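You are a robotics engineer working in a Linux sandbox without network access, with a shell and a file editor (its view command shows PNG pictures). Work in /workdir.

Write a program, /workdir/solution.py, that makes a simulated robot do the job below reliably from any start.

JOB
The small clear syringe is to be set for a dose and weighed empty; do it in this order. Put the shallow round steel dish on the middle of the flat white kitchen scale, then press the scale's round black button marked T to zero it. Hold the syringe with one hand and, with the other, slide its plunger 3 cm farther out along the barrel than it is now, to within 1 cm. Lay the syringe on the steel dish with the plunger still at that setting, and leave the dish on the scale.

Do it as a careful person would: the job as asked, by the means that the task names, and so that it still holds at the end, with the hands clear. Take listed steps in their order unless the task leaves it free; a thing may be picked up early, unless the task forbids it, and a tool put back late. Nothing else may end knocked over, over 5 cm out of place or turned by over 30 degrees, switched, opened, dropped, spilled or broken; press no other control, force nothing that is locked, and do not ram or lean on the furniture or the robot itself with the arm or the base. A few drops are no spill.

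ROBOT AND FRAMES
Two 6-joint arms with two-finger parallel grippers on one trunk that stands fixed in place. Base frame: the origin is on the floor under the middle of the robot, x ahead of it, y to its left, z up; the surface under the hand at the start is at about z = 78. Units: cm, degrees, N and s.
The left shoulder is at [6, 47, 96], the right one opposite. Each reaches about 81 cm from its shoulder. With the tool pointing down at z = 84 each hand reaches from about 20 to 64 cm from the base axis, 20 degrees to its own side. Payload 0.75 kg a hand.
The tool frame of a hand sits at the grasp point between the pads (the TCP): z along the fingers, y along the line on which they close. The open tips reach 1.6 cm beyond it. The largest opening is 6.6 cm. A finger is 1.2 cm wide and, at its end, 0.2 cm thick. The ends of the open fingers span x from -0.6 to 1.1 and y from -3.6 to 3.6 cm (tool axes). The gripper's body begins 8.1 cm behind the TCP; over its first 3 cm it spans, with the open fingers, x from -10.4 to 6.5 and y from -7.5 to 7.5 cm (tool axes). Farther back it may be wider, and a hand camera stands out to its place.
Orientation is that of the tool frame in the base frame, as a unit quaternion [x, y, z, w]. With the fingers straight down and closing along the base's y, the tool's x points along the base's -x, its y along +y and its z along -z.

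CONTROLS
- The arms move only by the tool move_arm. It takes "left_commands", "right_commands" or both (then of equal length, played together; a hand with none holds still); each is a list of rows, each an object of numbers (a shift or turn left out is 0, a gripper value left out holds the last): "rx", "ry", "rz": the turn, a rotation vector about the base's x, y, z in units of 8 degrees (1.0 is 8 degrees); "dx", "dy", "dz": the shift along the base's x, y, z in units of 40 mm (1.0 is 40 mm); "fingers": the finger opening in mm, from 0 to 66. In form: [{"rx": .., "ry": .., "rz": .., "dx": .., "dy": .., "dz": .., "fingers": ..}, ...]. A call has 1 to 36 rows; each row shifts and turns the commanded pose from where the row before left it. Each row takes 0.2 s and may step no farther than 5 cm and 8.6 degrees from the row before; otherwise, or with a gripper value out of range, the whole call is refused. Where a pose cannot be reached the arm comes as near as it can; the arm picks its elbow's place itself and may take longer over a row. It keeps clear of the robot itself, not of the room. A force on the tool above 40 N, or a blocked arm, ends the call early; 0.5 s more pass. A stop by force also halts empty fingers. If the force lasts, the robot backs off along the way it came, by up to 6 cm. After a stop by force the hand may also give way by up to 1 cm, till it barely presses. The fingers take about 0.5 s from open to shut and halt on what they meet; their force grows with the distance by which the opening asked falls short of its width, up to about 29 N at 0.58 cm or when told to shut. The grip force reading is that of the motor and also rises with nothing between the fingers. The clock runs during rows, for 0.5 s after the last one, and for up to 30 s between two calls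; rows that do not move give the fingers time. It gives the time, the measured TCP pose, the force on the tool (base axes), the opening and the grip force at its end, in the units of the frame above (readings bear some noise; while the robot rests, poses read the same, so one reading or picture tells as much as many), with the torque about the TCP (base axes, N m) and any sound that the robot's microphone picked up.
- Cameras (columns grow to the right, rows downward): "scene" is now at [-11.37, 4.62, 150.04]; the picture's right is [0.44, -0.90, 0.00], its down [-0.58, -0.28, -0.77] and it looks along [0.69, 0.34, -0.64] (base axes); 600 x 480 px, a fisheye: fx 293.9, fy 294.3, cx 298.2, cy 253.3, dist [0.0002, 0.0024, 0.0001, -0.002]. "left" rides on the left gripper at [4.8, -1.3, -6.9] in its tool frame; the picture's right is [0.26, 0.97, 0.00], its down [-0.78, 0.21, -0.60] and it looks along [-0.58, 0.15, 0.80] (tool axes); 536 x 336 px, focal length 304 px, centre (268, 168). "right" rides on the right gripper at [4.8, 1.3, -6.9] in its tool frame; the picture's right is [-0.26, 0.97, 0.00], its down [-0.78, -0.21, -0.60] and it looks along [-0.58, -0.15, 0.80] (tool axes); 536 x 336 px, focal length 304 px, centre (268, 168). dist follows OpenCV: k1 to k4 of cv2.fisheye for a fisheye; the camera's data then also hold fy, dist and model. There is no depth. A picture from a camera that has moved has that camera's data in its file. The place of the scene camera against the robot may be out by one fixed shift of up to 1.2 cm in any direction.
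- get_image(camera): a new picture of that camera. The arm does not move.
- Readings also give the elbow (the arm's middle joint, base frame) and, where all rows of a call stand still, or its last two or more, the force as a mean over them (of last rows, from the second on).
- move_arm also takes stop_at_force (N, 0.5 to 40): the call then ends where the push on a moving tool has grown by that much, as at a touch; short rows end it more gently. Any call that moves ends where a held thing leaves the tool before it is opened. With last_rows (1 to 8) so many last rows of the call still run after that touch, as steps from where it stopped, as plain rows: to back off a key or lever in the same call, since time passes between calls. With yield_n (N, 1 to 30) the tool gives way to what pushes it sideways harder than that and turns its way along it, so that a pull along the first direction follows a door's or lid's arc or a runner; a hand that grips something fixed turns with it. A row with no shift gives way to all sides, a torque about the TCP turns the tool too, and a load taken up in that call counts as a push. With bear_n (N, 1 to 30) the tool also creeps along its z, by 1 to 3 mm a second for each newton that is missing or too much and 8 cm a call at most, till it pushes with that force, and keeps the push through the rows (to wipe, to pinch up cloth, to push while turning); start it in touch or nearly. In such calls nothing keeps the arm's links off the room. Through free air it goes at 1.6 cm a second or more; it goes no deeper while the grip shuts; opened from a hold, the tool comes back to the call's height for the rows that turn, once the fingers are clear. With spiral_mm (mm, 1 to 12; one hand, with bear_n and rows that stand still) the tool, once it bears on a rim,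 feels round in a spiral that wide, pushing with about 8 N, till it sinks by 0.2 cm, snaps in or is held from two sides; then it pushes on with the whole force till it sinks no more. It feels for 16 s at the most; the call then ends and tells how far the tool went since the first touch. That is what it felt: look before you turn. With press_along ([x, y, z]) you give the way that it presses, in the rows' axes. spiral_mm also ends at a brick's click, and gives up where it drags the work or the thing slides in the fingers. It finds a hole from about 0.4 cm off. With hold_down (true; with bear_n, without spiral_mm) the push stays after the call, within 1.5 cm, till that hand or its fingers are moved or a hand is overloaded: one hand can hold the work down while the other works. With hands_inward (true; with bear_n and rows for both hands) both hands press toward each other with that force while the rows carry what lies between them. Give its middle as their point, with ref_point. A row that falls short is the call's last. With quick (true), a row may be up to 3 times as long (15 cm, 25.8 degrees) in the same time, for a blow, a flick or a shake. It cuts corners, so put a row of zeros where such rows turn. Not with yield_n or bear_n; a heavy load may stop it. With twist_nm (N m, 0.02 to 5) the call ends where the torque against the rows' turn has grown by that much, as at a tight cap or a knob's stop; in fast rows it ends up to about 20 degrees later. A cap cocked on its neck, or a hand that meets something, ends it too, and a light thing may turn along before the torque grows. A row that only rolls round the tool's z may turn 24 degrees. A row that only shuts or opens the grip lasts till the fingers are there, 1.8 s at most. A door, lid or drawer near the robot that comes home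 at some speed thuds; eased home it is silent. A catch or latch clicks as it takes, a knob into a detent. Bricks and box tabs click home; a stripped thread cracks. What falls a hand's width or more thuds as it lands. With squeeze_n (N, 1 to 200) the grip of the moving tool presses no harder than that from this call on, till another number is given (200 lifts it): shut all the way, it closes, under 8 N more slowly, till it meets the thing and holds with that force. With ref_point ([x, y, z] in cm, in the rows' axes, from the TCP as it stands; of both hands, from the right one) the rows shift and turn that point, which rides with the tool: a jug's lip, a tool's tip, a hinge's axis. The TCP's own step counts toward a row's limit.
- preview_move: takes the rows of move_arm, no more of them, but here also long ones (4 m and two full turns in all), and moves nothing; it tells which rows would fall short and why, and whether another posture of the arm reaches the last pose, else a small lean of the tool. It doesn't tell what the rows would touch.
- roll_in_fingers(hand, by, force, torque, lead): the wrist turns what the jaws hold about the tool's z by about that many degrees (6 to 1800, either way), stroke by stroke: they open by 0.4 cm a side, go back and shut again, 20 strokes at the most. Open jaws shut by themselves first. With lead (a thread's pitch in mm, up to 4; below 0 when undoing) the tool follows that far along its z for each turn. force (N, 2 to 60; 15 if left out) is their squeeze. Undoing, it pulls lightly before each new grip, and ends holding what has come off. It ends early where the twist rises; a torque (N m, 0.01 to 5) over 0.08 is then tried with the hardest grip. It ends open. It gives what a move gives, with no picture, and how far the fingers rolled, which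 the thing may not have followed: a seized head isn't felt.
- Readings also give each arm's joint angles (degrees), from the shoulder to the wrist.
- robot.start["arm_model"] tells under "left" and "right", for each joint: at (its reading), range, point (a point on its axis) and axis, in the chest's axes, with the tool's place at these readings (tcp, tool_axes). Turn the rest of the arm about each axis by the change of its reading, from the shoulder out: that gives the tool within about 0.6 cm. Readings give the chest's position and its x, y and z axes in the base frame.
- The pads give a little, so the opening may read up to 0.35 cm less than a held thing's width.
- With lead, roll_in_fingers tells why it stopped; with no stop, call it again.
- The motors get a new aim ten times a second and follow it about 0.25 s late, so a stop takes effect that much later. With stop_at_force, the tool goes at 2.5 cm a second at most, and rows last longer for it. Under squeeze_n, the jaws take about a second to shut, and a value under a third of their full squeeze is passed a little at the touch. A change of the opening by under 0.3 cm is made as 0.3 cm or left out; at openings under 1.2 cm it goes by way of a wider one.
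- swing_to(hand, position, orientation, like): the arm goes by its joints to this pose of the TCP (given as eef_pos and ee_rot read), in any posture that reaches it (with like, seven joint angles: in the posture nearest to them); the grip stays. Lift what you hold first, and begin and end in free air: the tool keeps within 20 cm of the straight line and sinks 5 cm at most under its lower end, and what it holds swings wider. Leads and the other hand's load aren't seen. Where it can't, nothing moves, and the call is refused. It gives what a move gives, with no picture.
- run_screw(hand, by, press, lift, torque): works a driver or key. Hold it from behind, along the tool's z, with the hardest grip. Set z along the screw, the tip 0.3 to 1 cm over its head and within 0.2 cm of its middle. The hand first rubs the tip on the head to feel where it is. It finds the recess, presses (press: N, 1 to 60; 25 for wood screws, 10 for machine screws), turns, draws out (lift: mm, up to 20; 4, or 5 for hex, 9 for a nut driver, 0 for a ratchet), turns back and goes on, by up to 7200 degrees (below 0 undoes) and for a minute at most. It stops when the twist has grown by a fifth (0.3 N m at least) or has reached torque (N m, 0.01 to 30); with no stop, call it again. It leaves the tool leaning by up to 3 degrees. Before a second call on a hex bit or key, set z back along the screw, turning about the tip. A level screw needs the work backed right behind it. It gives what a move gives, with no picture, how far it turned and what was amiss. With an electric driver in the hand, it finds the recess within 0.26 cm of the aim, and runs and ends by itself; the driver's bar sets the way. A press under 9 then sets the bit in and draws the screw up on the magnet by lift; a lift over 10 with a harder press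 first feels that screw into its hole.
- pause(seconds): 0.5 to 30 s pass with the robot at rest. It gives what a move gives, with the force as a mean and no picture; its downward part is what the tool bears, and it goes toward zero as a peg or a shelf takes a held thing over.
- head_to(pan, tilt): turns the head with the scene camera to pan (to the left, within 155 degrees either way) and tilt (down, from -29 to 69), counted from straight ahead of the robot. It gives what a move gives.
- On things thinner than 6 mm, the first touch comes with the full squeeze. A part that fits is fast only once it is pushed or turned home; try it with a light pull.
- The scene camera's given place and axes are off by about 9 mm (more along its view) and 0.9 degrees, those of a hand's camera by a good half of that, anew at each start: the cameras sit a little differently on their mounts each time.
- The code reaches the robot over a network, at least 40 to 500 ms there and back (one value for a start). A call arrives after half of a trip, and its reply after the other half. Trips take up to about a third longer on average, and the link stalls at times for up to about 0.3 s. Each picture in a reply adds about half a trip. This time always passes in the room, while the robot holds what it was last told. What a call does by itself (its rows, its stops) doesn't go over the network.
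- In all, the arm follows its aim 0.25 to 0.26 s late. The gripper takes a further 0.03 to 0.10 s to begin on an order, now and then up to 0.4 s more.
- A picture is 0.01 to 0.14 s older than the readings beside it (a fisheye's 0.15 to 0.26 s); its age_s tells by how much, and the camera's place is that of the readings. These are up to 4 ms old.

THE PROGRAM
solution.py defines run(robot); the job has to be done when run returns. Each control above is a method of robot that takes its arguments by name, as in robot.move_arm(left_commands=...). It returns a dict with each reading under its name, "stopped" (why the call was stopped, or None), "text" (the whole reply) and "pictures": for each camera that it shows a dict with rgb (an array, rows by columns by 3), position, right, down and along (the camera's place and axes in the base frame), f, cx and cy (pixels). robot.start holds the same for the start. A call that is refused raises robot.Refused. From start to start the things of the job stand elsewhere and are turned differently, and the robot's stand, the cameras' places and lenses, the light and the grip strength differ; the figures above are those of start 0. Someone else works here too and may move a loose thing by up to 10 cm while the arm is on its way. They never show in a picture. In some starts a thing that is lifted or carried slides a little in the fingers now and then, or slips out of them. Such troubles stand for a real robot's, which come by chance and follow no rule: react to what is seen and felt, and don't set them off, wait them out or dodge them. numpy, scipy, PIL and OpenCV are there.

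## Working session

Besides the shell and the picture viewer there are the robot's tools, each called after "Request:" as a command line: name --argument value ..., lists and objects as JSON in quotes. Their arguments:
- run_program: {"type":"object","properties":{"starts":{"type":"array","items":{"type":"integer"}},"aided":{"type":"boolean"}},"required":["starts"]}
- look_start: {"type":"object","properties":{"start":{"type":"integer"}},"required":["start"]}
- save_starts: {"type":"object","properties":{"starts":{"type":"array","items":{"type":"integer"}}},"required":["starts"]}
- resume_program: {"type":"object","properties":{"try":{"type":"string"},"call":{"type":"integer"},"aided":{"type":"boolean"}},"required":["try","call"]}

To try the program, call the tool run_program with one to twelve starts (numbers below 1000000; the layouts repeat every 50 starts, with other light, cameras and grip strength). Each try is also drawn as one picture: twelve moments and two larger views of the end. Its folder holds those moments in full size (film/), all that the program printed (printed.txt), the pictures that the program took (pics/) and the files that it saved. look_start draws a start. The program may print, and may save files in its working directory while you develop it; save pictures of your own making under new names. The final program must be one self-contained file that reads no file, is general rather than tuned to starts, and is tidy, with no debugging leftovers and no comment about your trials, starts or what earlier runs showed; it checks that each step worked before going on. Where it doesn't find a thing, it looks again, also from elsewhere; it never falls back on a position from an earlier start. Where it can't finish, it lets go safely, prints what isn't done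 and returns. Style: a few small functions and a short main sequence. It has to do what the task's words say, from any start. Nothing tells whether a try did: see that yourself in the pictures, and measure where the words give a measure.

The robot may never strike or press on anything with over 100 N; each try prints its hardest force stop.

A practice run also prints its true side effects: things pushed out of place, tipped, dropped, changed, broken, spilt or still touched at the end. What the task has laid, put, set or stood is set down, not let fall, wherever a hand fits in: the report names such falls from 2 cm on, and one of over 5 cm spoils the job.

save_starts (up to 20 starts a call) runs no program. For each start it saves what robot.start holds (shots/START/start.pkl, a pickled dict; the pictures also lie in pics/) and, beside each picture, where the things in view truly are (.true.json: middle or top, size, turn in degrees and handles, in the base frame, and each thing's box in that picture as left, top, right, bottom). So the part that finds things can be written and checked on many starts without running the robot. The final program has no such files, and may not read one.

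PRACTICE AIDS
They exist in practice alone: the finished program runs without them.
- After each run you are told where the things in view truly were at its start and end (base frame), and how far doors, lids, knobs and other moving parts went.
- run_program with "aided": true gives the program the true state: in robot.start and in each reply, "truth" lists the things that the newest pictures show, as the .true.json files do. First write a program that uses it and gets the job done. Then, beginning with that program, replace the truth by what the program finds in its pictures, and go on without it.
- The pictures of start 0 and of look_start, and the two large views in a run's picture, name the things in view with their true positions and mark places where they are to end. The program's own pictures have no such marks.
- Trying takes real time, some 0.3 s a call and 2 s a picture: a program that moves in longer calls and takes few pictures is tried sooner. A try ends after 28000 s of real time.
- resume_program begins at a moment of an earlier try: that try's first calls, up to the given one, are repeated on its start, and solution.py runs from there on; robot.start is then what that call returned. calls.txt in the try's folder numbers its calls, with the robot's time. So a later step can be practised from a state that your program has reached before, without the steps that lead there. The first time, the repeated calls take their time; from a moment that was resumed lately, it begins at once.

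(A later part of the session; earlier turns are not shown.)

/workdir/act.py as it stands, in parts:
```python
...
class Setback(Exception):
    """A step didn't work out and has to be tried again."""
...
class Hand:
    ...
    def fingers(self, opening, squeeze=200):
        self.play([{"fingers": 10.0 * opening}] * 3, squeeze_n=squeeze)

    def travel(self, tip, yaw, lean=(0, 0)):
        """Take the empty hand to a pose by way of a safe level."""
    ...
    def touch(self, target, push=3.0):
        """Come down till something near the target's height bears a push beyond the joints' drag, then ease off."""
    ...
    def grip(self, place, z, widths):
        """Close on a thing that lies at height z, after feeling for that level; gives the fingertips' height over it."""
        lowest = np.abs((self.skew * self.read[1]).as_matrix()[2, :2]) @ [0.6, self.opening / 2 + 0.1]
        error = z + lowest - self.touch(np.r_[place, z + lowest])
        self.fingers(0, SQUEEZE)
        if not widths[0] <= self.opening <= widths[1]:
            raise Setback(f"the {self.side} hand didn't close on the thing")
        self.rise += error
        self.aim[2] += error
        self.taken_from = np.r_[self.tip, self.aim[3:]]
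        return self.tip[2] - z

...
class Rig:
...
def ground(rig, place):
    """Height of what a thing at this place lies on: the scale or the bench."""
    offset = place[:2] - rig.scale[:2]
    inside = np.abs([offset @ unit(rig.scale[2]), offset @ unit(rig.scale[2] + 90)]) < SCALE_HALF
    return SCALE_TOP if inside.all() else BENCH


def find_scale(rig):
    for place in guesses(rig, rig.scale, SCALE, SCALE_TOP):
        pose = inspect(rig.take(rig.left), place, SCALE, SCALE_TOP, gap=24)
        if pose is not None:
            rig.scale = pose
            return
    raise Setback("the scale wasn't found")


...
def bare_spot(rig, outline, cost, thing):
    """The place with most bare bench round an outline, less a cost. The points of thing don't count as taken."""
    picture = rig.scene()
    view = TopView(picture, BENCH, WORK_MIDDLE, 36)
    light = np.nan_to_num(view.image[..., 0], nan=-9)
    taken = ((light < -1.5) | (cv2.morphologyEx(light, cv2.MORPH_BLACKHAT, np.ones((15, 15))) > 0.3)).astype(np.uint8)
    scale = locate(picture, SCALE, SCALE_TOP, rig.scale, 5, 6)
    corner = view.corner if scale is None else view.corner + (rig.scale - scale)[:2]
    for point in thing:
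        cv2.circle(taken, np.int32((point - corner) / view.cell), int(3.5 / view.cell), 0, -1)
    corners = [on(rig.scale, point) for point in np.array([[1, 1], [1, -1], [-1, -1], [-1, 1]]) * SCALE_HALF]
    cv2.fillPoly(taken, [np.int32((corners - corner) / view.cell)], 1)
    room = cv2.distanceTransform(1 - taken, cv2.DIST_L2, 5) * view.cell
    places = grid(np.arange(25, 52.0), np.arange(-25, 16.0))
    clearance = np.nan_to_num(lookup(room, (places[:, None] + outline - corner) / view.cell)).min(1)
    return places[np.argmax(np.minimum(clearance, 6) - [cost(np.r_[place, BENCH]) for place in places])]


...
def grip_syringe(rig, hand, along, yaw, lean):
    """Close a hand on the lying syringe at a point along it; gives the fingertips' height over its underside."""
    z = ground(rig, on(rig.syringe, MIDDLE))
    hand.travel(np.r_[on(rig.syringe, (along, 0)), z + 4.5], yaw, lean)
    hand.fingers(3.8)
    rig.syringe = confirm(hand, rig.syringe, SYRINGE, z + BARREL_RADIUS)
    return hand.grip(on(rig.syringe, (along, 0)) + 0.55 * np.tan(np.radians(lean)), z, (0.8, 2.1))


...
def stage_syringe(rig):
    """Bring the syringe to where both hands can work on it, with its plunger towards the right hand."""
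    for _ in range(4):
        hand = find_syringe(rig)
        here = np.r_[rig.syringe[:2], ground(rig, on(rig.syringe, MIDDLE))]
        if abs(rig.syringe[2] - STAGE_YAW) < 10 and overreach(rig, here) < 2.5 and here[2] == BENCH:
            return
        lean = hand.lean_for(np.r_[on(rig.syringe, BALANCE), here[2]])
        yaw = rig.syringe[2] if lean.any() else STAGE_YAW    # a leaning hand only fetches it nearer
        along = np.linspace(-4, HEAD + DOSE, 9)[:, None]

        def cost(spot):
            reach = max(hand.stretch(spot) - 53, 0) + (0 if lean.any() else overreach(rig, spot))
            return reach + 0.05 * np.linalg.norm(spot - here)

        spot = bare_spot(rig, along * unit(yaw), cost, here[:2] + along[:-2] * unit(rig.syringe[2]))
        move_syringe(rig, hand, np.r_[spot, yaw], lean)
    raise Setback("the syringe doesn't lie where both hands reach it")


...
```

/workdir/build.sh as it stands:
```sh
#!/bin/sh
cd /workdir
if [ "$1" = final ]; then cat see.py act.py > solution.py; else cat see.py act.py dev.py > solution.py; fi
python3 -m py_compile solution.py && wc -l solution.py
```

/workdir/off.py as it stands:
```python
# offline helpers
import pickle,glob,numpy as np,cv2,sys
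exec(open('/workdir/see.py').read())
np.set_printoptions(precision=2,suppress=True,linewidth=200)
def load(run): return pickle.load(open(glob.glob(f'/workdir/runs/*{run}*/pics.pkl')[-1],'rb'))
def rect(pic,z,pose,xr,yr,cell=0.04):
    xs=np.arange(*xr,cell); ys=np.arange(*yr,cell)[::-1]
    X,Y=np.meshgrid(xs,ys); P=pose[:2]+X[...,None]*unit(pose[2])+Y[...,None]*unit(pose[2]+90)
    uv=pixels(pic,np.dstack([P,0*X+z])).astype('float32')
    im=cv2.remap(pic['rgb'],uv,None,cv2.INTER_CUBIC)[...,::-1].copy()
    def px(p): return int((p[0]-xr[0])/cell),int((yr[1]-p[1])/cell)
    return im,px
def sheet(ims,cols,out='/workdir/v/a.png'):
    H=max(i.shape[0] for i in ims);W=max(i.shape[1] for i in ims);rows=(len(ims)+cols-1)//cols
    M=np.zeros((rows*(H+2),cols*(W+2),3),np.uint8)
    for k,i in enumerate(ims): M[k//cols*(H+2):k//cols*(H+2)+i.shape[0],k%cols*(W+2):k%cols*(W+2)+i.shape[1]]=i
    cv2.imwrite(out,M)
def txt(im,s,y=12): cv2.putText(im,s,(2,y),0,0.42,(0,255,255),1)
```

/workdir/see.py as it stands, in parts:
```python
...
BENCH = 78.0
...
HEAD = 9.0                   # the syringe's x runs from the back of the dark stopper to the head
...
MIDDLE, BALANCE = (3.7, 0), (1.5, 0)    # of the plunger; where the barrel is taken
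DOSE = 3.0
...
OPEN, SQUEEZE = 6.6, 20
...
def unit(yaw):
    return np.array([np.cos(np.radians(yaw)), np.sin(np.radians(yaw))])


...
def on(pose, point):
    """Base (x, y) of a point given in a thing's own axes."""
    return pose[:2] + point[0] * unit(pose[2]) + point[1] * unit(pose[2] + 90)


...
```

```bash
cd /workdir && cat dev.py fault.py lg.py sb.py pv.py
```

```text
# ======================= development hooks (not part of the final program)
import pickle, time, traceback, sys
np.set_printoptions(precision=2, suppress=True, linewidth=200)
_LOG = open("log.txt", "w")
_ST = dict(calls=0, pics=0, t=0.0, depth=0, truth={}, PICS=[])
def _p(*a):
    print(f"[{_ST['calls']:3d} {_ST['t']:6.1f}]" + "  " * _ST['depth'], *a, file=_LOG, flush=True)
class _Proxy:
    def __init__(s, r): s._r = r; s.start = r.start; s.Refused = r.Refused
    def __getattr__(s, n):
        f = getattr(s._r, n)
        def g(**k):
            o = f(**k); _ST['calls'] += 1
            _ST['t'] = o.get('time_s', _ST['t'])
            if n == 'get_image':
                _ST['pics'] += 1
                for t in o.get('truth') or []: _ST['truth'][t['name']] = t
            txt = o.get('text', '')
            extra = [l for l in txt.split('\n') if not l.startswith(('left_', 'right_', 'time_s', 'chest', 'head pan'))]
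            if n == 'move_arm' and (o.get('stopped') or any(w in txt for w in ('sound', 'short', 'reach'))): _p('   TEXT', extra)
            return o
        return g
def _fmt(x):
    if isinstance(x, Hand): return x.side
    if isinstance(x, Kind): return x.signs.__name__
    if isinstance(x, (Rig, dict)) or callable(x): return getattr(x, '__name__', '.')
    if isinstance(x, np.ndarray) and x.ndim > 1: return "."
    if isinstance(x, float): return f"{x:.2f}"
    if isinstance(x, (list, tuple)): return '(' + ', '.join(map(_fmt, x)) + ')'
    return str(x)
def _trace(f, after=None):
    def g(*a, **k):
        _p(f.__name__, *map(_fmt, a), *[f'{n}={_fmt(v)}' for n, v in k.items()]); _ST['depth'] += 1
        try:
            r = f(*a, **k)
            if r is not None: _p('->', _fmt(r))
            if after: after(*a)
            return r
        except Setback as e:
            _p('SETBACK', e); raise
        finally: _ST['depth'] -= 1
    g.__name__ = f.__name__
    return g
def _tr(*names):
    def after(*a):
        for n in names:
            t = _ST['truth'].get(n)
            if t: _p('   truth', n, t.get('centre'), t.get('yaw'))
    return after
_play = Hand.play
def _play2(s, rows, **k):
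    try: _play(s, rows, **k)
    finally:
        err = (s.read[1] * s.sent[1].inv()).as_rotvec(degrees=True)
        _p(f". {s.side[0]} n={len(rows)} aim", s.aim, 'tip', s.tip, 'd', s.tip - s.aim[:3], 'rot', err.round(1), 'F', s.reply[s.side + '_contact_force'], 'w', s.opening, s.reply[s.side + '_grasp_force'])
Hand.play = _play2
_matches = matches
_FOUND = []
def matches(picture, kind, z, *a, **k):
    t = time.time(); r = _matches(picture, kind, z, *a, **k)
    _FOUND.extend((p, f, s, z) for p, f, s in r)
    if a[1] == 28:
        _p('matches', kind.signs.__name__, f'z={z:.2f}', [(p.round(2).tolist(), round(float(f), 2), round(float(s), 2)) for p, f, s in r[:4]], f'{time.time() - t:.1f}s')
        _ST['PICS'].append(dict(call=_ST['calls'], pic=picture, signs=kind.signs.__name__, z=z, args=a, found=sorted(r, key=lambda m: -m[1] * m[2]), truth=dict(_ST['truth'])))
    return r
_locate = locate
def locate(picture, kind, z, *a, **k):
    _FOUND.clear(); t = time.time(); r = _locate(picture, kind, z, *a, **k)
    F = sorted(_FOUND, key=lambda m: -m[1] * np.sqrt(m[2])); F = F[:1] + [m for m in F[1:] if np.hypot(*(m[0] - F[0][0])[:2]) > 2][:1]
    _p('locate', kind.signs.__name__, f'z={z:.2f} r={a[1]}', 'NONE' if r is None else '', [(p.round(2).tolist(), round(float(f), 2), round(float(s), 2), round(zz - z, 1)) for p, f, s, zz in F], f'{time.time() - t:.1f}s')
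    _ST['PICS'].append(dict(call=_ST['calls'], pic=picture, signs=kind.signs.__name__, z=z, args=a, found=[m[:3] for m in F], result=r, truth=dict(_ST['truth'])))
    return r
_rz = reads_zero
def reads_zero(picture, scale):
    r = _rz(picture, scale); _ST['PICS'].append(dict(call=_ST['calls'], pic=picture, signs='zero', scale=scale, found=r)); return r
for _n in 'grip touch let_go carry view'.split(): setattr(Hand, _n, _trace(getattr(Hand, _n)))
Hand.calibrate = _trace(Hand.calibrate, lambda s, *a: _p('shift', s.shift, 'skew', s.skew.as_rotvec(degrees=True)))
_A = dict(find_scale=_tr('kitchen scale'), find_dish=_tr('screw dish'), find_syringe=_tr('syringe', 'syringe plunger'), measure=_tr('syringe', 'syringe plunger'),
          confirm=_tr('screw dish', 'syringe', 'syringe plunger', 'kitchen scale tare button'))
for _n in ('find_scale find_dish find_syringe confirm bare_spot prepare move_dish place_dish shows_zero tare grip_syringe move_syringe stage_syringe measure '
           'slide_plunger set_dose lay_syringe lies_on_dish recover camera_shift plunger_setting').split():
    if _n in globals(): globals()[_n] = _trace(globals()[_n], _A.get(_n))
_hs = hand_skew
def hand_skew(p):
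    r = _hs(p); _p('hand_skew', r[0].as_rotvec(degrees=True), r[1]); _ST['PICS'].append(dict(call=_ST['calls'], signs='skew', pics=p, found=r)); return r
_run = run
def run(robot):
    try: _run(_Proxy(robot))
    except Exception: traceback.print_exc(file=sys.stdout)
    print('calls', _ST['calls'], 'pics', _ST['pics'], 'time', _ST['t'])
    pickle.dump(_ST['PICS'], open('pics.pkl', 'wb'))

# ---- development only: let a carried thing go part way, once for each kind of carry
_carry = Hand.carry
_DROPPED = set()
def _carry2(s, place, yaw, lean, level):
    who = sys._getframe(1).f_code.co_name
    if who == 'recover' or who in _DROPPED or who not in FAULTS: return _carry(s, place, yaw, lean, level)
    _DROPPED.add(who)
    rng = np.random.default_rng(int(abs(s.robot.start['left_eef_pos'][0]) * 100) + len(_DROPPED))
    f = rng.choice([0.0, 0.2, 0.4, 0.6, 0.8, 1.0])
    mid = s.aim + f * (np.r_[place[:2], 0, yaw, lean] - s.aim)
    _carry(s, mid[:2], mid[3], mid[4:], level)
    print('test drop in', who, 'at', f, 'height', round(s.tip[2] - BENCH, 1))
    s.fingers(s.opening + 1.2); s.fingers(0, SQUEEZE)
    raise Setback('test drop')
Hand.carry = _carry2
if 'relay' in FAULTS:
    _ds = dish_stretch
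    _N = [0]
    _md = move_dish
    def move_dish(rig, hand, goal):
        _md(rig, hand, goal); _N[0] += 1; print('moved dish with', hand.side, 'to', goal)
    def dish_stretch(hand, place):
        return _ds(hand, place) + (20 if hand.side == 'left' and _N[0] == 0 and sys._getframe(1).f_code.co_name == 'find_dish' else 0)
import sys,re
f=sys.argv[1]; a=int(sys.argv[2]) if len(sys.argv)>2 else 0; b=int(sys.argv[3]) if len(sys.argv)>3 else 9999
brief=len(sys.argv)>4
import glob
f=glob.glob(f'/workdir/runs/*{f}*/log.txt')[-1] if not f.endswith('.txt') else f
for l in open(f):
    if not re.match(r"\[\s*\d+\s+[\d.]+\] ",l) or l.startswith(" "): continue
    n=int(l[1:4]) if l[0]=='[' and l[1:4].strip().isdigit() else int(re.match(r'\[\s*(\d+)',l).group(1))
    if not a<=n<=b: continue
    body=re.sub(r'\s+',' ',l[l.index(']')+1:]).strip().replace('[ ','[').replace(' ]',']')
    if body=='-> .': continue
    if body.startswith('. '):
        if brief: continue
        m=re.match(r'\. (\w) n=(\d+) aim \[(.*?)\] tip (\[.*?\]) d (\[.*?\]) rot (\[.*?\]) F (\[.*?\]) w (.*)',body)
        aim=m.group(3).split()
        body=f"{m.group(1)}{m.group(2)} y{float(aim[3]):.0f} tip{m.group(4)} d{m.group(5)} F{m.group(7).replace(',','')} w {m.group(8)}"
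    if brief and (body.startswith(('touch','let_go','carry','view'))): continue
    print(n,body[:190])
# context of each setback, briefly
import subprocess,sys
run=sys.argv[1]; n=int(sys.argv[2]) if len(sys.argv)>2 else 14
L=subprocess.run(['python3','lg.py',run,'0','9999','b'],capture_output=True,text=True).stdout.split('\n')
L=[l for l in L if 'tare button' not in l]
last=None
for k,l in enumerate(L):
    if 'SETBACK' in l and l.split()[0]!=last:
        last=l.split()[0]; print('...'); print('\n'.join(x[:160] for x in L[max(0,k-n):k+1]))
# pv.py run:call ...  raw pictures with the best match marked
from off import *
ims=[]
for a in sys.argv[1:]:
  run,c=a.split(':')
  for e in load(run):
    if e['call']==int(c) and 'pic' in e and e['signs']!='zero':
        im=e['pic']['rgb'][...,::-1].copy(); best=e
  for e in [best]:
        if e['found']:
            p=e['found'][0][0]
            P={'dish_signs':ring(DISH_RADIUS,16),'syringe_signs':[(0,0),(HEAD,0)],'bar_signs':[(-4.5,0),(4.5,0)]}.get(e['signs'],[(0,0)])
            for x in P:
                u=pixels(e['pic'],np.r_[on(p,x),e['z']]); cv2.circle(im,np.int32(u),2,(0,0,255),-1)
        txt(im,f"{run} {e['call']} {e['found'][0][1] if e['found'] else 0:.2f}"); ims.append(im)
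sheet(ims,2)
```

```bash
cd /workdir && ls runs | tail -20 && python3 sb.py 012_start27 16 | head -90
```

```text
010_start11
010_start14
010_start15
010_start16
010_start17
010_start18
010_start19
010_start9
011_start20
011_start21
011_start22
011_start23
011_start24
011_start25
012_start21
012_start23
012_start26
012_start27
012_start28
012_start29
...
22 find_dish .
26 matches dish_signs z=80.35 [([31.73, -2.8, 0.0], 0.78, 1.0), ([26.07, -20.53, 0.0], 0.39, 1.0), ([37.9, 1.69, 0.0], 0.37, 1.0), ([25.72, 3.97, 0.0], 0.38, 1.
28 locate dish_signs z=80.35 r=8 [([33.61, -3.21, 0.0], 0.81, 1.0, -0.5), ([31.14, -2.58, 0.0], 0.4, 1.0, 0.0)] 0.5s
28 locate dish_signs z=80.35 r=1 [([33.62, -3.21, 0.0], 0.81, 1.0, -0.5)] 0.2s
28 -> left
28 truth screw dish [33.2, -3.4, 79.2] -14.0
28 move_dish . left [45. 15.56]
31 confirm left [33.62 -3.21 0.] dish_signs 80.35
32 locate dish_signs z=80.35 r=2 [([33.79, -2.75, 0.0], 0.84, 0.49, -1.0), ([32.34, -4.26, 0.0], 0.7, 0.4, -0.5)] 0.5s
32 -> [33.79 -2.75 0.]
32 truth screw dish [33.2, -3.4, 79.2] -14.0
32 truth syringe [39.7, -16.1, 78.8] 9.0
32 truth syringe plunger [43.1, -15.6, 78.9] None
32 grip left [31.74 0.92] 78.00 (0.12, 0.80)
46 -> 78.24
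47 -> 0.64
52 SETBACK test drop
...
200 truth syringe plunger [43.1, -15.6, 78.9] None
200 bare_spot . . cost .
204 locate scale_signs z=79.80 r=5 [([43.63, 17.5, 89.57], 0.88, 1.0, 0.0), ([47.78, 17.42, 87.56], 0.48, 1.0, 0.0)] 0.1s
204 -> [33. -4.]
204 move_syringe . right [33. -4. -90.] [0. 0.]
204 grip_syringe . right 1.50 188.55 [0. 0.]
207 confirm right [38.63 -16.08 8.55] syringe_signs 78.85
208 locate syringe_signs z=78.85 r=2 [([38.12, -15.98, 7.28], 0.94, 0.6, 0.0), ([41.25, -16.97, -10.83], 0.22, 0.39, 0.0)] 0.1s
208 -> [38.12 -15.98 7.28]
208 truth screw dish [44.9, 16.2, 81.0] 27.0
208 truth syringe [39.7, -16.1, 78.8] 9.0
208 truth syringe plunger [43.1, -15.6, 78.9] None
208 grip right [39.61 -15.79] 78.00 (0.80, 2.10)
219 -> 78.17
220 -> 0.06
220 -> 0.06
225 SETBACK test drop
...
335 locate dish_signs z=82.15 r=8 [([45.01, 16.63, 0.0], 0.91, 1.0, 0.5), ([49.89, 23.01, 0.0], 0.48, 0.75, -1.0)] 0.6s
335 locate dish_signs z=82.15 r=1 [([45.01, 16.63, 0.0], 0.91, 1.0, 0.5)] 0.2s
335 -> left
335 truth screw dish [44.9, 16.2, 81.0] 27.0
335 -> False
335 grip_syringe . left -0.30 89.79 [-0.08 -22.]
338 confirm left [33.67 -7.33 -90.21] syringe_signs 78.85
339 locate syringe_signs z=78.85 r=2 [([33.47, -6.68, -91.48], 0.92, 0.6, 0.0), ([32.58, -9.14, -65.27], 0.39, 0.48, 0.0)] 0.1s
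339 -> [33.47 -6.68 -91.48]
339 truth screw dish [44.9, 16.2, 81.0] 27.0
339 truth syringe [33.1, -5.8, 78.8] -89.0
339 truth syringe plunger [33.2, -12.2, 78.9] None
339 grip left [33.47 -6.6] 78.00 (0.80, 2.10)
351 -> 78.17
352 -> 0.25
352 -> 0.25
357 SETBACK test drop
...
388 locate scale_signs z=79.80 r=1 [([45.35, 17.3, 89.39], 0.97, 0.89, 0.0)] 0.0s
388 truth kitchen scale [45.0, 17.0, 78.9] 180.0
388 find_dish .
390 locate dish_signs z=82.15 r=8 [([45.0, 16.64, 0.0], 0.9, 1.0, 0.5), ([42.97, 16.98, 0.0], 0.53, 1.0, 0.0)] 0.6s
390 locate dish_signs z=82.15 r=1 [([45.0, 16.64, 0.0], 0.9, 1.0, 0.5)] 0.2s
390 -> left
390 truth screw dish [44.9, 16.2, 81.0] 27.0
390 -> False
390 grip_syringe . left -0.30 92.45 [0.94 -21.98]
393 confirm left [39.72 6.23 -87.55] syringe_signs 78.85
394 locate syringe_signs z=78.85 r=2 [([39.08, 6.48, -86.44], 0.93, 0.6, 0.0), ([41.16, 12.33, -103.14], 0.41, 0.6, 0.0)] 0.2s
394 -> [39.08 6.48 -86.44]
394 truth screw dish [44.9, 16.2, 81.0] 27.0
394 truth syringe [39.6, 7.6, 81.0] -89.0
394 truth syringe plunger [39.7, 1.3, 79.7] None
394 grip left [39.07 6.56] 78.00 (0.80, 2.10)
401 SETBACK the left hand met nothing at the height it expected
...
430 locate scale_signs z=79.80 r=1 [([45.41, 17.24, 88.56], 0.96, 0.89, 0.0)] 0.0s
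430 truth kitchen scale [45.0, 17.0, 78.9] -180.0
430 find_dish .
432 locate dish_signs z=82.15 r=8 [([45.06, 16.64, 0.0], 0.92, 1.0, 0.5), ([42.99, 17.23, 0.0], 0.48, 1.0, 0.0)] 0.6s
432 locate dish_signs z=82.15 r=1 [([45.06, 16.64, 0.0], 0.92, 1.0, 0.5)] 0.2s
432 -> left
432 truth screw dish [45.0, 16.2, 81.0] 27.0
432 -> False
432 grip_syringe . left -0.30 92.11 [0.81 -21.99]
435 confirm left [39.74 6.04 -87.89] syringe_signs 78.85
436 locate syringe_signs z=78.85 r=2 [([39.13, 6.33, -86.19], 0.93, 0.6, 0.0), ([41.19, 8.47, -127.45], 0.18, 0.61, 0.0)] 0.1s
436 -> [39.13 6.33 -86.19]
436 truth screw dish [45.0, 16.2, 81.0] 27.0
436 truth syringe [39.7, 7.5, 80.9] -89.0
436 truth syringe plunger [39.7, 1.2, 79.7] None
436 grip left [39.12 6.41] 78.00 (0.80, 2.10)
443 SETBACK the left hand met nothing at the height it expected
```

```bash
cd /workdir && python3 sb.py 012_start29 16 | head -110; ls runs/012_start29
```

```text
...
22 find_dish .
26 matches dish_signs z=80.35 [([33.69, -10.97, 0.0], 0.75, 1.0), ([38.05, -3.57, 0.0], 0.51, 1.0), ([28.54, -3.54, 0.0], 0.39, 1.0), ([28.46, -26.7, 0.0], 0.37
28 locate dish_signs z=80.35 r=8 [([32.54, -10.42, 0.0], 0.72, 1.0, 0.0), ([29.97, -9.32, 0.0], 0.4, 0.91, 0.5)] 0.6s
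28 locate dish_signs z=80.35 r=1 [([32.54, -10.42, 0.0], 0.72, 1.0, 0.0)] 0.2s
28 -> left
28 truth screw dish [32.5, -10.9, 79.2] 65.0
28 move_dish . left [45.14 10.72]
31 confirm left [32.54 -10.42 0.] dish_signs 80.35
32 locate dish_signs z=80.35 r=2 [([32.5, -10.76, 0.0], 0.88, 0.49, -0.5), ([30.87, -9.12, 0.0], 0.54, 0.46, 0.0)] 0.4s
32 -> [32.5 -10.76 0.]
32 truth screw dish [32.5, -10.9, 79.2] 65.0
32 truth syringe [48.4, -11.7, 78.8] -98.0
32 truth syringe plunger [47.9, -15.1, 78.9] None
32 grip left [30.75 -6.94] 78.00 (0.12, 0.80)
46 -> 78.52
47 -> 0.58
53 SETBACK test drop
...
136 truth syringe plunger [47.9, -15.1, 78.9] None
136 bare_spot . . cost .
140 locate scale_signs z=79.80 r=5 [([47.3, 12.09, 88.75], 0.87, 1.0, 0.0), ([45.58, 11.03, 105.05], 0.51, 1.0, 0.0)] 0.1s
140 -> [32. -5.]
140 move_syringe . right [32. -5. -90.] [0. 0.]
140 grip_syringe . right 1.50 81.11 [0. 0.]
143 confirm right [48.69 -10.13 -98.89] syringe_signs 78.85
144 locate syringe_signs z=78.85 r=2 [([48.48, -10.04, -98.92], 0.89, 0.6, 0.0), ([49.9, -7.48, -68.06], 0.19, 0.88, 0.0)] 0.1s
144 -> [48.48 -10.04 -98.92]
144 truth screw dish [45.1, 11.1, 81.0] 96.0
144 truth syringe [48.4, -11.7, 78.8] -98.0
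144 truth syringe plunger [47.9, -15.1, 78.9] None
144 grip right [48.25 -11.52] 78.00 (0.80, 2.10)
154 -> 78.24
155 -> 0.06
155 -> 0.06
160 SETBACK test drop
...
270 locate dish_signs z=82.15 r=8 [([45.48, 11.29, 0.0], 0.89, 1.0, -0.5), ([49.74, 17.98, 0.0], 0.46, 0.79, -1.0)] 0.6s
270 locate dish_signs z=82.15 r=1 [([45.48, 11.29, 0.0], 0.89, 1.0, -0.5)] 0.2s
270 -> left
270 truth screw dish [45.1, 11.1, 81.0] 96.0
270 -> False
270 grip_syringe . left -0.30 88.99 [-0.39 -22.]
273 confirm left [32.12 -8.92 -91.01] syringe_signs 78.85
274 locate syringe_signs z=78.85 r=2 [([31.96, -8.14, -89.77], 0.91, 0.62, 0.0)] 0.1s
274 -> [31.96 -8.14 -89.77]
274 truth screw dish [45.1, 11.1, 81.0] 96.0
274 truth syringe [32.0, -7.0, 78.8] -89.0
274 truth syringe plunger [32.1, -13.3, 78.9] None
274 grip left [31.96 -8.06] 78.00 (0.80, 2.10)
286 -> 78.21
287 -> 0.36
287 -> 0.36
292 SETBACK test drop
...
314 -> 3.55
316 locate syringe_signs z=78.85 r=4 [([39.33, 3.31, -88.09], 0.79, 1.0, 0.0), ([41.0, 7.39, -101.4], 0.51, 1.0, 0.0)] 0.1s
316 plunger_setting . [39.33 3.31 -88.09] 78.85
316 -> 3.55
316 -> 3.55
316 truth syringe [39.8, 5.1, 80.6] -90.0
316 truth syringe plunger [39.9, -1.3, 80.6] None
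316 slide_plunger . 0.50
317 grip_syringe . left -0.30 91.91 [0.73 -21.99]
320 confirm left [39.33 3.31 -88.09] syringe_signs 78.85
321 locate syringe_signs z=78.85 r=2 [([39.7, 3.92, -91.63], 0.8, 0.6, 0.0), ([37.6, 4.47, -104.58], 0.26, 0.64, 0.0)] 0.1s
321 -> [39.7 3.92 -91.63]
321 truth screw dish [45.1, 11.1, 81.0] 96.0
321 truth syringe [39.8, 5.1, 80.6] -90.0
321 truth syringe plunger [39.9, -1.3, 80.6] None
321 grip left [39.72 4.] 78.00 (0.80, 2.10)
328 SETBACK the left hand met nothing at the height it expected
...
350 -> 3.55
352 locate syringe_signs z=78.85 r=4 [([39.25, 3.42, -88.68], 0.79, 1.0, 0.0), ([41.0, 8.22, -101.68], 0.49, 1.0, 0.0)] 0.2s
352 plunger_setting . [39.25 3.42 -88.68] 78.85
352 -> 3.55
352 -> 3.55
352 truth syringe [39.8, 5.1, 80.6] -90.0
352 truth syringe plunger [39.8, -1.3, 80.6] None
352 slide_plunger . 0.50
353 grip_syringe . left -0.30 91.32 [0.51 -21.99]
356 confirm left [39.25 3.42 -88.68] syringe_signs 78.85
357 locate syringe_signs z=78.85 r=2 [([39.65, 3.91, -92.05], 0.8, 0.6, 0.0), ([39.26, 1.39, -84.94], 0.45, 0.48, 0.0)] 0.1s
357 -> [39.65 3.91 -92.05]
357 truth screw dish [45.0, 11.3, 81.0] 94.0
357 truth syringe [39.8, 5.1, 80.6] -90.0
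357 truth syringe plunger [39.8, -1.3, 80.6] None
357 grip left [39.66 3.99] 78.00 (0.80, 2.10)
363 SETBACK the left hand met nothing at the height it expected
...
385 -> 3.55
387 locate syringe_signs z=78.85 r=4 [([39.15, 3.42, -89.14], 0.78, 1.0, 0.0), ([41.19, 7.8, -104.37], 0.5, 1.0, 0.0)] 0.1s
387 plunger_setting . [39.15 3.42 -89.14] 78.85
387 -> 3.45
387 -> 3.50
387 truth syringe [39.7, 5.1, 80.6] -90.0
387 truth syringe plunger [39.6, -1.3, 80.6] None
387 slide_plunger . 0.55
388 grip_syringe . left -0.30 90.86 [0.33 -22.]
391 confirm left [39.15 3.42 -89.14] syringe_signs 78.85
392 locate syringe_signs z=78.85 r=2 [([39.5, 3.97, -92.49], 0.8, 0.6, 0.0), ([39.05, 1.99, -83.66], 0.47, 0.52, 0.0)] 0.1s
392 -> [39.5 3.97 -92.49]
392 truth screw dish [45.0, 11.3, 81.0] 93.0
392 truth syringe [39.7, 5.1, 80.6] -90.0
392 truth syringe plunger [39.6, -1.3, 80.6] None
392 grip left [39.52 4.05] 78.00 (0.80, 2.10)
399 SETBACK the left hand met nothing at the height it expected
...
421 -> 3.60
calls.txt
film
film.png
log.txt
pics
pics.pkl
printed.txt
solution.py
```

View /workdir/runs/012_start29/film.png

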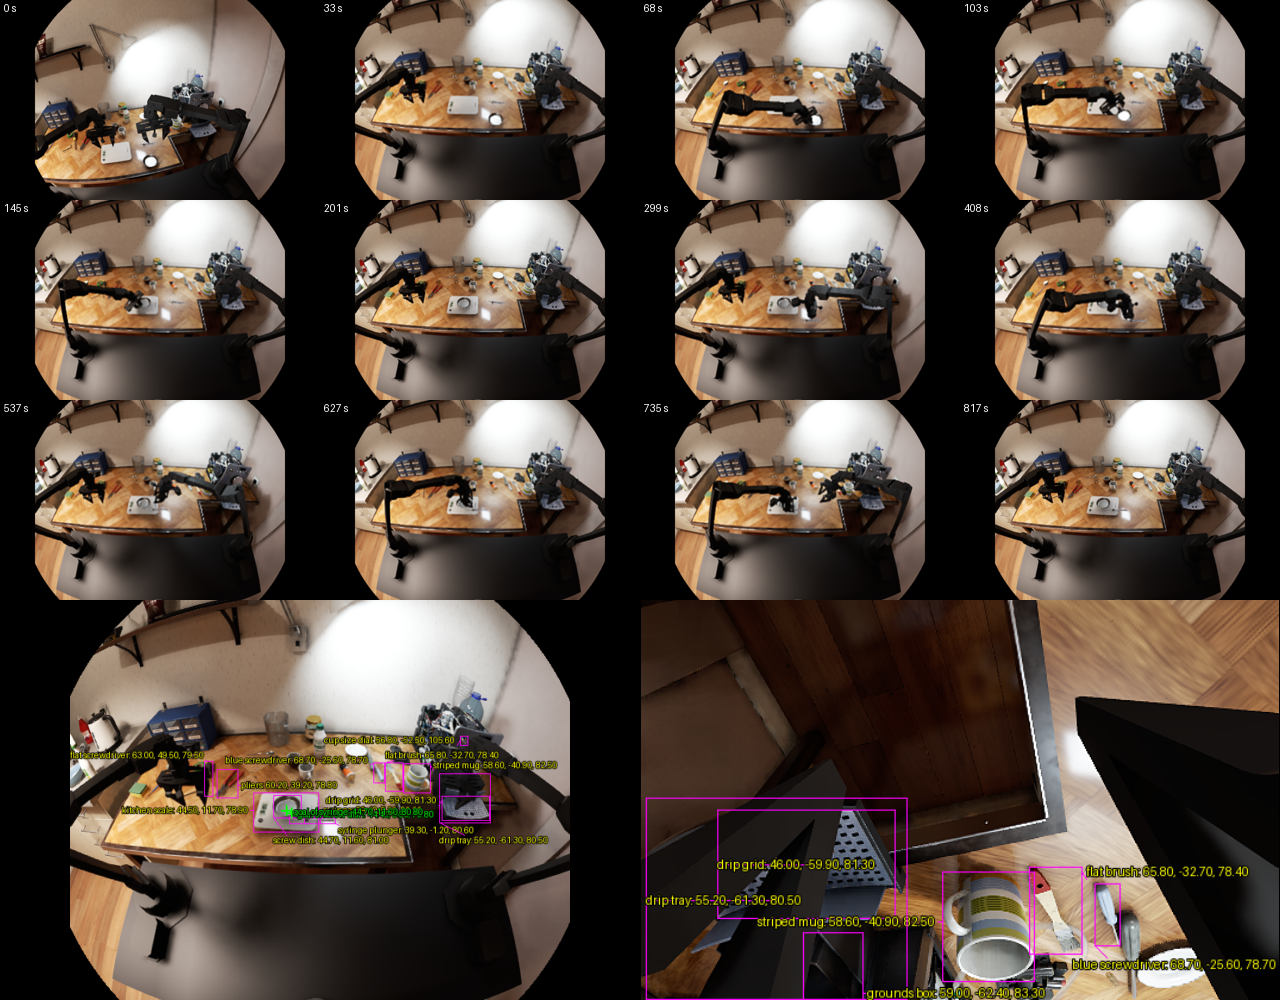

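```bash
cd /workdir && cat > t18.py <<'E'
import glob,re,sys
import numpy as np
for d in sorted(glob.glob('runs/0*')):
    if not re.search(sys.argv[1],d): continue
    try: L=open(d+'/log.txt').read().split('\n')
    except: continue
    L=[re.sub(r'\s+',' ',l[l.index(']')+1:]).strip() for l in L if l.startswith('[')]
    sc=next((l for l in L if l.startswith('truth kitchen scale [')),'')
    spots=[l for l in L if l.startswith('move_syringe')]
    errs=[]
    for k,l in enumerate(L):
        if l.startswith('touch') and L[k-1].startswith('grip '):
            z=float(l.replace(']',' ').split()[4 if l.split()[2]=='[' else 4] if False else re.findall(r'-?\d+\.?\d*',l)[2])
            r=next((x for x in L[k+1:] if x.startswith(('->','SETB'))),'')
            if r.startswith('->'): errs.append(f"{l.split()[1][0]}{float(r.split()[1])-z:+.1f}")
    print(d[5:],sc[20:34],[s[15:45] for s in spots],' '.join(errs))
E
python3 t18.py '0(09|10|11)_'
```

```text
009_start10 [45.0, 7.0, 78 ['right [ 31. -5. -90.] [0. 0.]'] l-0.1 l-0.0 r+0.0 l-0.0 r-0.4 l-0.0 r-0.1 l+0.0
009_start11 [40.0, 12.0, 7 ['right [ 27. -7. -90.] [0. 0.]'] l+0.1 r-0.1 l+0.0 r-0.5 l-0.0 r-0.1
009_start12 [50.0, 7.0, 78 ['right [ 36. -3. -90.] [0. 0.]'] l+0.7 r+0.1 l-0.3 r-0.0 l+0.1
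009_start13 [50.0, 12.0, 7 ['right [ 36. -3. -90.] [0. 0.]'] l-0.5 l+0.2 r+0.0 l-0.3 r-0.2 l-0.0
009_start8 [45.0, 12.0, 7 ['right [ 31. -4. -90.] [0. 0.]'] l+0.1 r+0.2 l+0.2 r+0.2 l+0.0
009_start9 [45.0, 12.0, 7 [] l+0.1 l+0.1 l+0.0 l+0.0 l-0.0 l+0.0 l+0.0 l-0.0 l-0.0 l+0.0 l-0.0 l+0.0 l-0.0 l+0.0 l-0.0 l-0.0
010_start11 [40.0, 12.0, 7 ['right [ 27. -7. -90.] [0. 0.]'] l+0.1 r-0.0 l-0.1 r-0.6 l+0.0
010_start14 [45.0, 7.0, 78 ['right [ 31. -5. -90.] [0. 0.]'] l-0.6 r-0.1 l+0.3 r-0.2 l-0.1
010_start15 [40.0, 7.0, 78 ['right [ 26. -8. -90.] [0. 0.]', 'left [ 26. 5. -90.] [ 0. -0.]'] l+0.4 r+0.2 l-0.2 r+0.3 l+0.0 l+0.6
010_start16 [40.0, 17.0, 7 ['right [ 31. -5. -90.] [0. 0.]'] l+0.2 r-0.0 l-0.2 r-0.1 l-0.0
010_start17 [45.0, 12.0, 7 ['right [ 32. -5. -90.] [0. 0.]'] l-0.2 l+0.2 r+0.0 l-0.5 r-0.1 l+0.0
010_start18 [50.0, 12.0, 7 ['right [ 35. -3. -90.] [0. 0.]'] l+0.0 r+0.0 l+0.0 r-0.0 l+0.0
010_start19 [45.0, 17.0, 7 ['right [ 46. -13. -183.33] [2.2', 'right [ 33. -4. -90.] [0. 0.]'] l+0.2 r+0.2 r-0.0 l+0.0 r+0.1 l+0.0
010_start9 [45.0, 12.0, 7 ['right [ 31. -5. -90.] [0. 0.]'] l+0.1 l+0.0 r+0.0 l-0.3 r+0.0 l+0.0
011_start20 [45.0, 7.0, 78 ['right [ 30. -6. -90.] [0. 0.]', 'right [ 30. -6. -90.] [0. 0.]'] l-0.0 l+0.0 r+0.1 r+0.0 l-0.1 r+0.2 l+0.0
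011_start21 [45.0, 12.0, 7 [] l+0.6 l+0.9 l-0.1
011_start22 [45.0, 12.0, 7 ['right [ 32. -5. -90.] [0. 0.]', 'right [ 32. -5. -90.] [0. 0.]', 'right [ 32. -4. -90.] [0. 0.]'] l+0.2 l+0.0 r+0.2 r-0.0 l-0.1 r+0.2 l+0.0 r-0.1 l-0.0
011_start23 [40.0, 12.0, 7 ['right [ 27. -7. -90.] [0. 0.]'] l-0.1 l+0.1 r-0.0
011_start24 [40.0, 17.0, 7 ['right [ 31. -5. -90.] [0. 0.]', 'right [ 31. -5. -90.] [0. 0.]', 'left [ 26. -1. -90.] [ 0. -0.]'] l+0.2 l-0.0 r-0.0 r-0.0 l-0.1 r+0.2 l+0.0 l+0.0 l-0.0
011_start25 [45.0, 7.0, 78 ['right [ 31. -5. -90.] [0. 0.]', 'right [ 31. -5. -90.] [0. 0.]', 'right [ 34. -12. -67.3] [3.65 ', 'right [ 31. -5. -90.] [0. 0.]'] l+0.2 l-0.0 r+0.1 r+0.0 l+0.0 r+0.2 l+0.0 r-0.2 r+0.0 l-0.0
```

```bash
cd /workdir && cp act.py act_v4.py && cp see.py see_v4.py && python3 - <<'E'
s=open('act.py').read()
def rep(a,b,n=1):
    global s
    assert s.count(a)==n,(a,s.count(a))
    s=s.replace(a,b)
rep('''        """Close on a thing that lies at height z, after feeling for that level; gives the fingertips' height over it."""
        lowest = np.abs((self.skew * self.read[1]).as_matrix()[2, :2]) @ [0.6, self.opening / 2 + 0.1]
        error = z + lowest - self.touch(np.r_[place, z + lowest])
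        self.fingers(0, SQUEEZE)
        if not widths[0] <= self.opening <= widths[1]:
            raise Setback(f"the {self.side} hand didn't close on the thing")
        self.rise += error
        self.aim[2] += error
''','''        """Feel for the level z, or the bench below it, and close on a thing; gives the fingertips' height there."""
        lowest = np.abs((self.skew * self.read[1]).as_matrix()[2, :2]) @ [0.6, self.opening / 2 + 0.1]
        felt = self.touch(np.r_[place, z + lowest]) - lowest
        self.fingers(0, SQUEEZE)
        if not widths[0] <= self.opening <= widths[1]:
            raise Setback(f"the {self.side} hand didn't close on the thing")
        z = z if felt > (z + BENCH) / 2 else BENCH
        self.rise += z - felt
        self.aim[2] += z - felt
''')
rep('''def find_scale(rig):''','''def syringe_line(rig, yaw, beyond=0.0):
    """Points along the syringe, counted from its stopper, from the nozzle to a little beyond the head."""
    return np.linspace(-4 if rig.setting is None else -4 - DOSE, HEAD + beyond, 9)[:, None] * unit(yaw)


def syringe_ground(rig):
    return max(ground(rig, point) for point in rig.syringe[:2] + syringe_line(rig, rig.syringe[2]))


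def find_scale(rig):''')
rep('''    z = ground(rig, on(rig.syringe, MIDDLE))
    hand.travel(''','''    z = syringe_ground(rig)
    hand.travel(''')
rep('''        here = np.r_[rig.syringe[:2], ground(rig, on(rig.syringe, MIDDLE))]
''','''        here = np.r_[rig.syringe[:2], syringe_ground(rig)]
''')
rep('''        along = np.linspace(-4, HEAD + DOSE, 9)[:, None]
''','')
rep('''        spot = bare_spot(rig, along * unit(yaw), cost, here[:2] + along[:-2] * unit(rig.syringe[2]))
''','''        spot = bare_spot(rig, syringe_line(rig, yaw, DOSE), cost, here[:2] + syringe_line(rig, rig.syringe[2]))
''')
rep('''    return places[np.argmax(np.minimum(clearance, 6) - [cost(np.r_[place, BENCH]) for place in places])]''',
'''    merit = np.minimum(clearance, 6) + 2 * np.minimum(clearance, 3)
    return places[np.argmax(merit - [cost(np.r_[place, BENCH]) for place in places])]''')
open('act.py','w').write(s)
E
sed -i 's/f = rng.choice(.*/f = FRACTION.get(who) or rng.choice([0.0, 0.2, 0.4, 0.6, 0.8, 1.0])/' fault.py
./build.sh; (echo "FAULTS=('lay_syringe',); FRACTION={'lay_syringe':0.6}"; cat fault.py) >> solution.py
```

```text
976 solution.py
```

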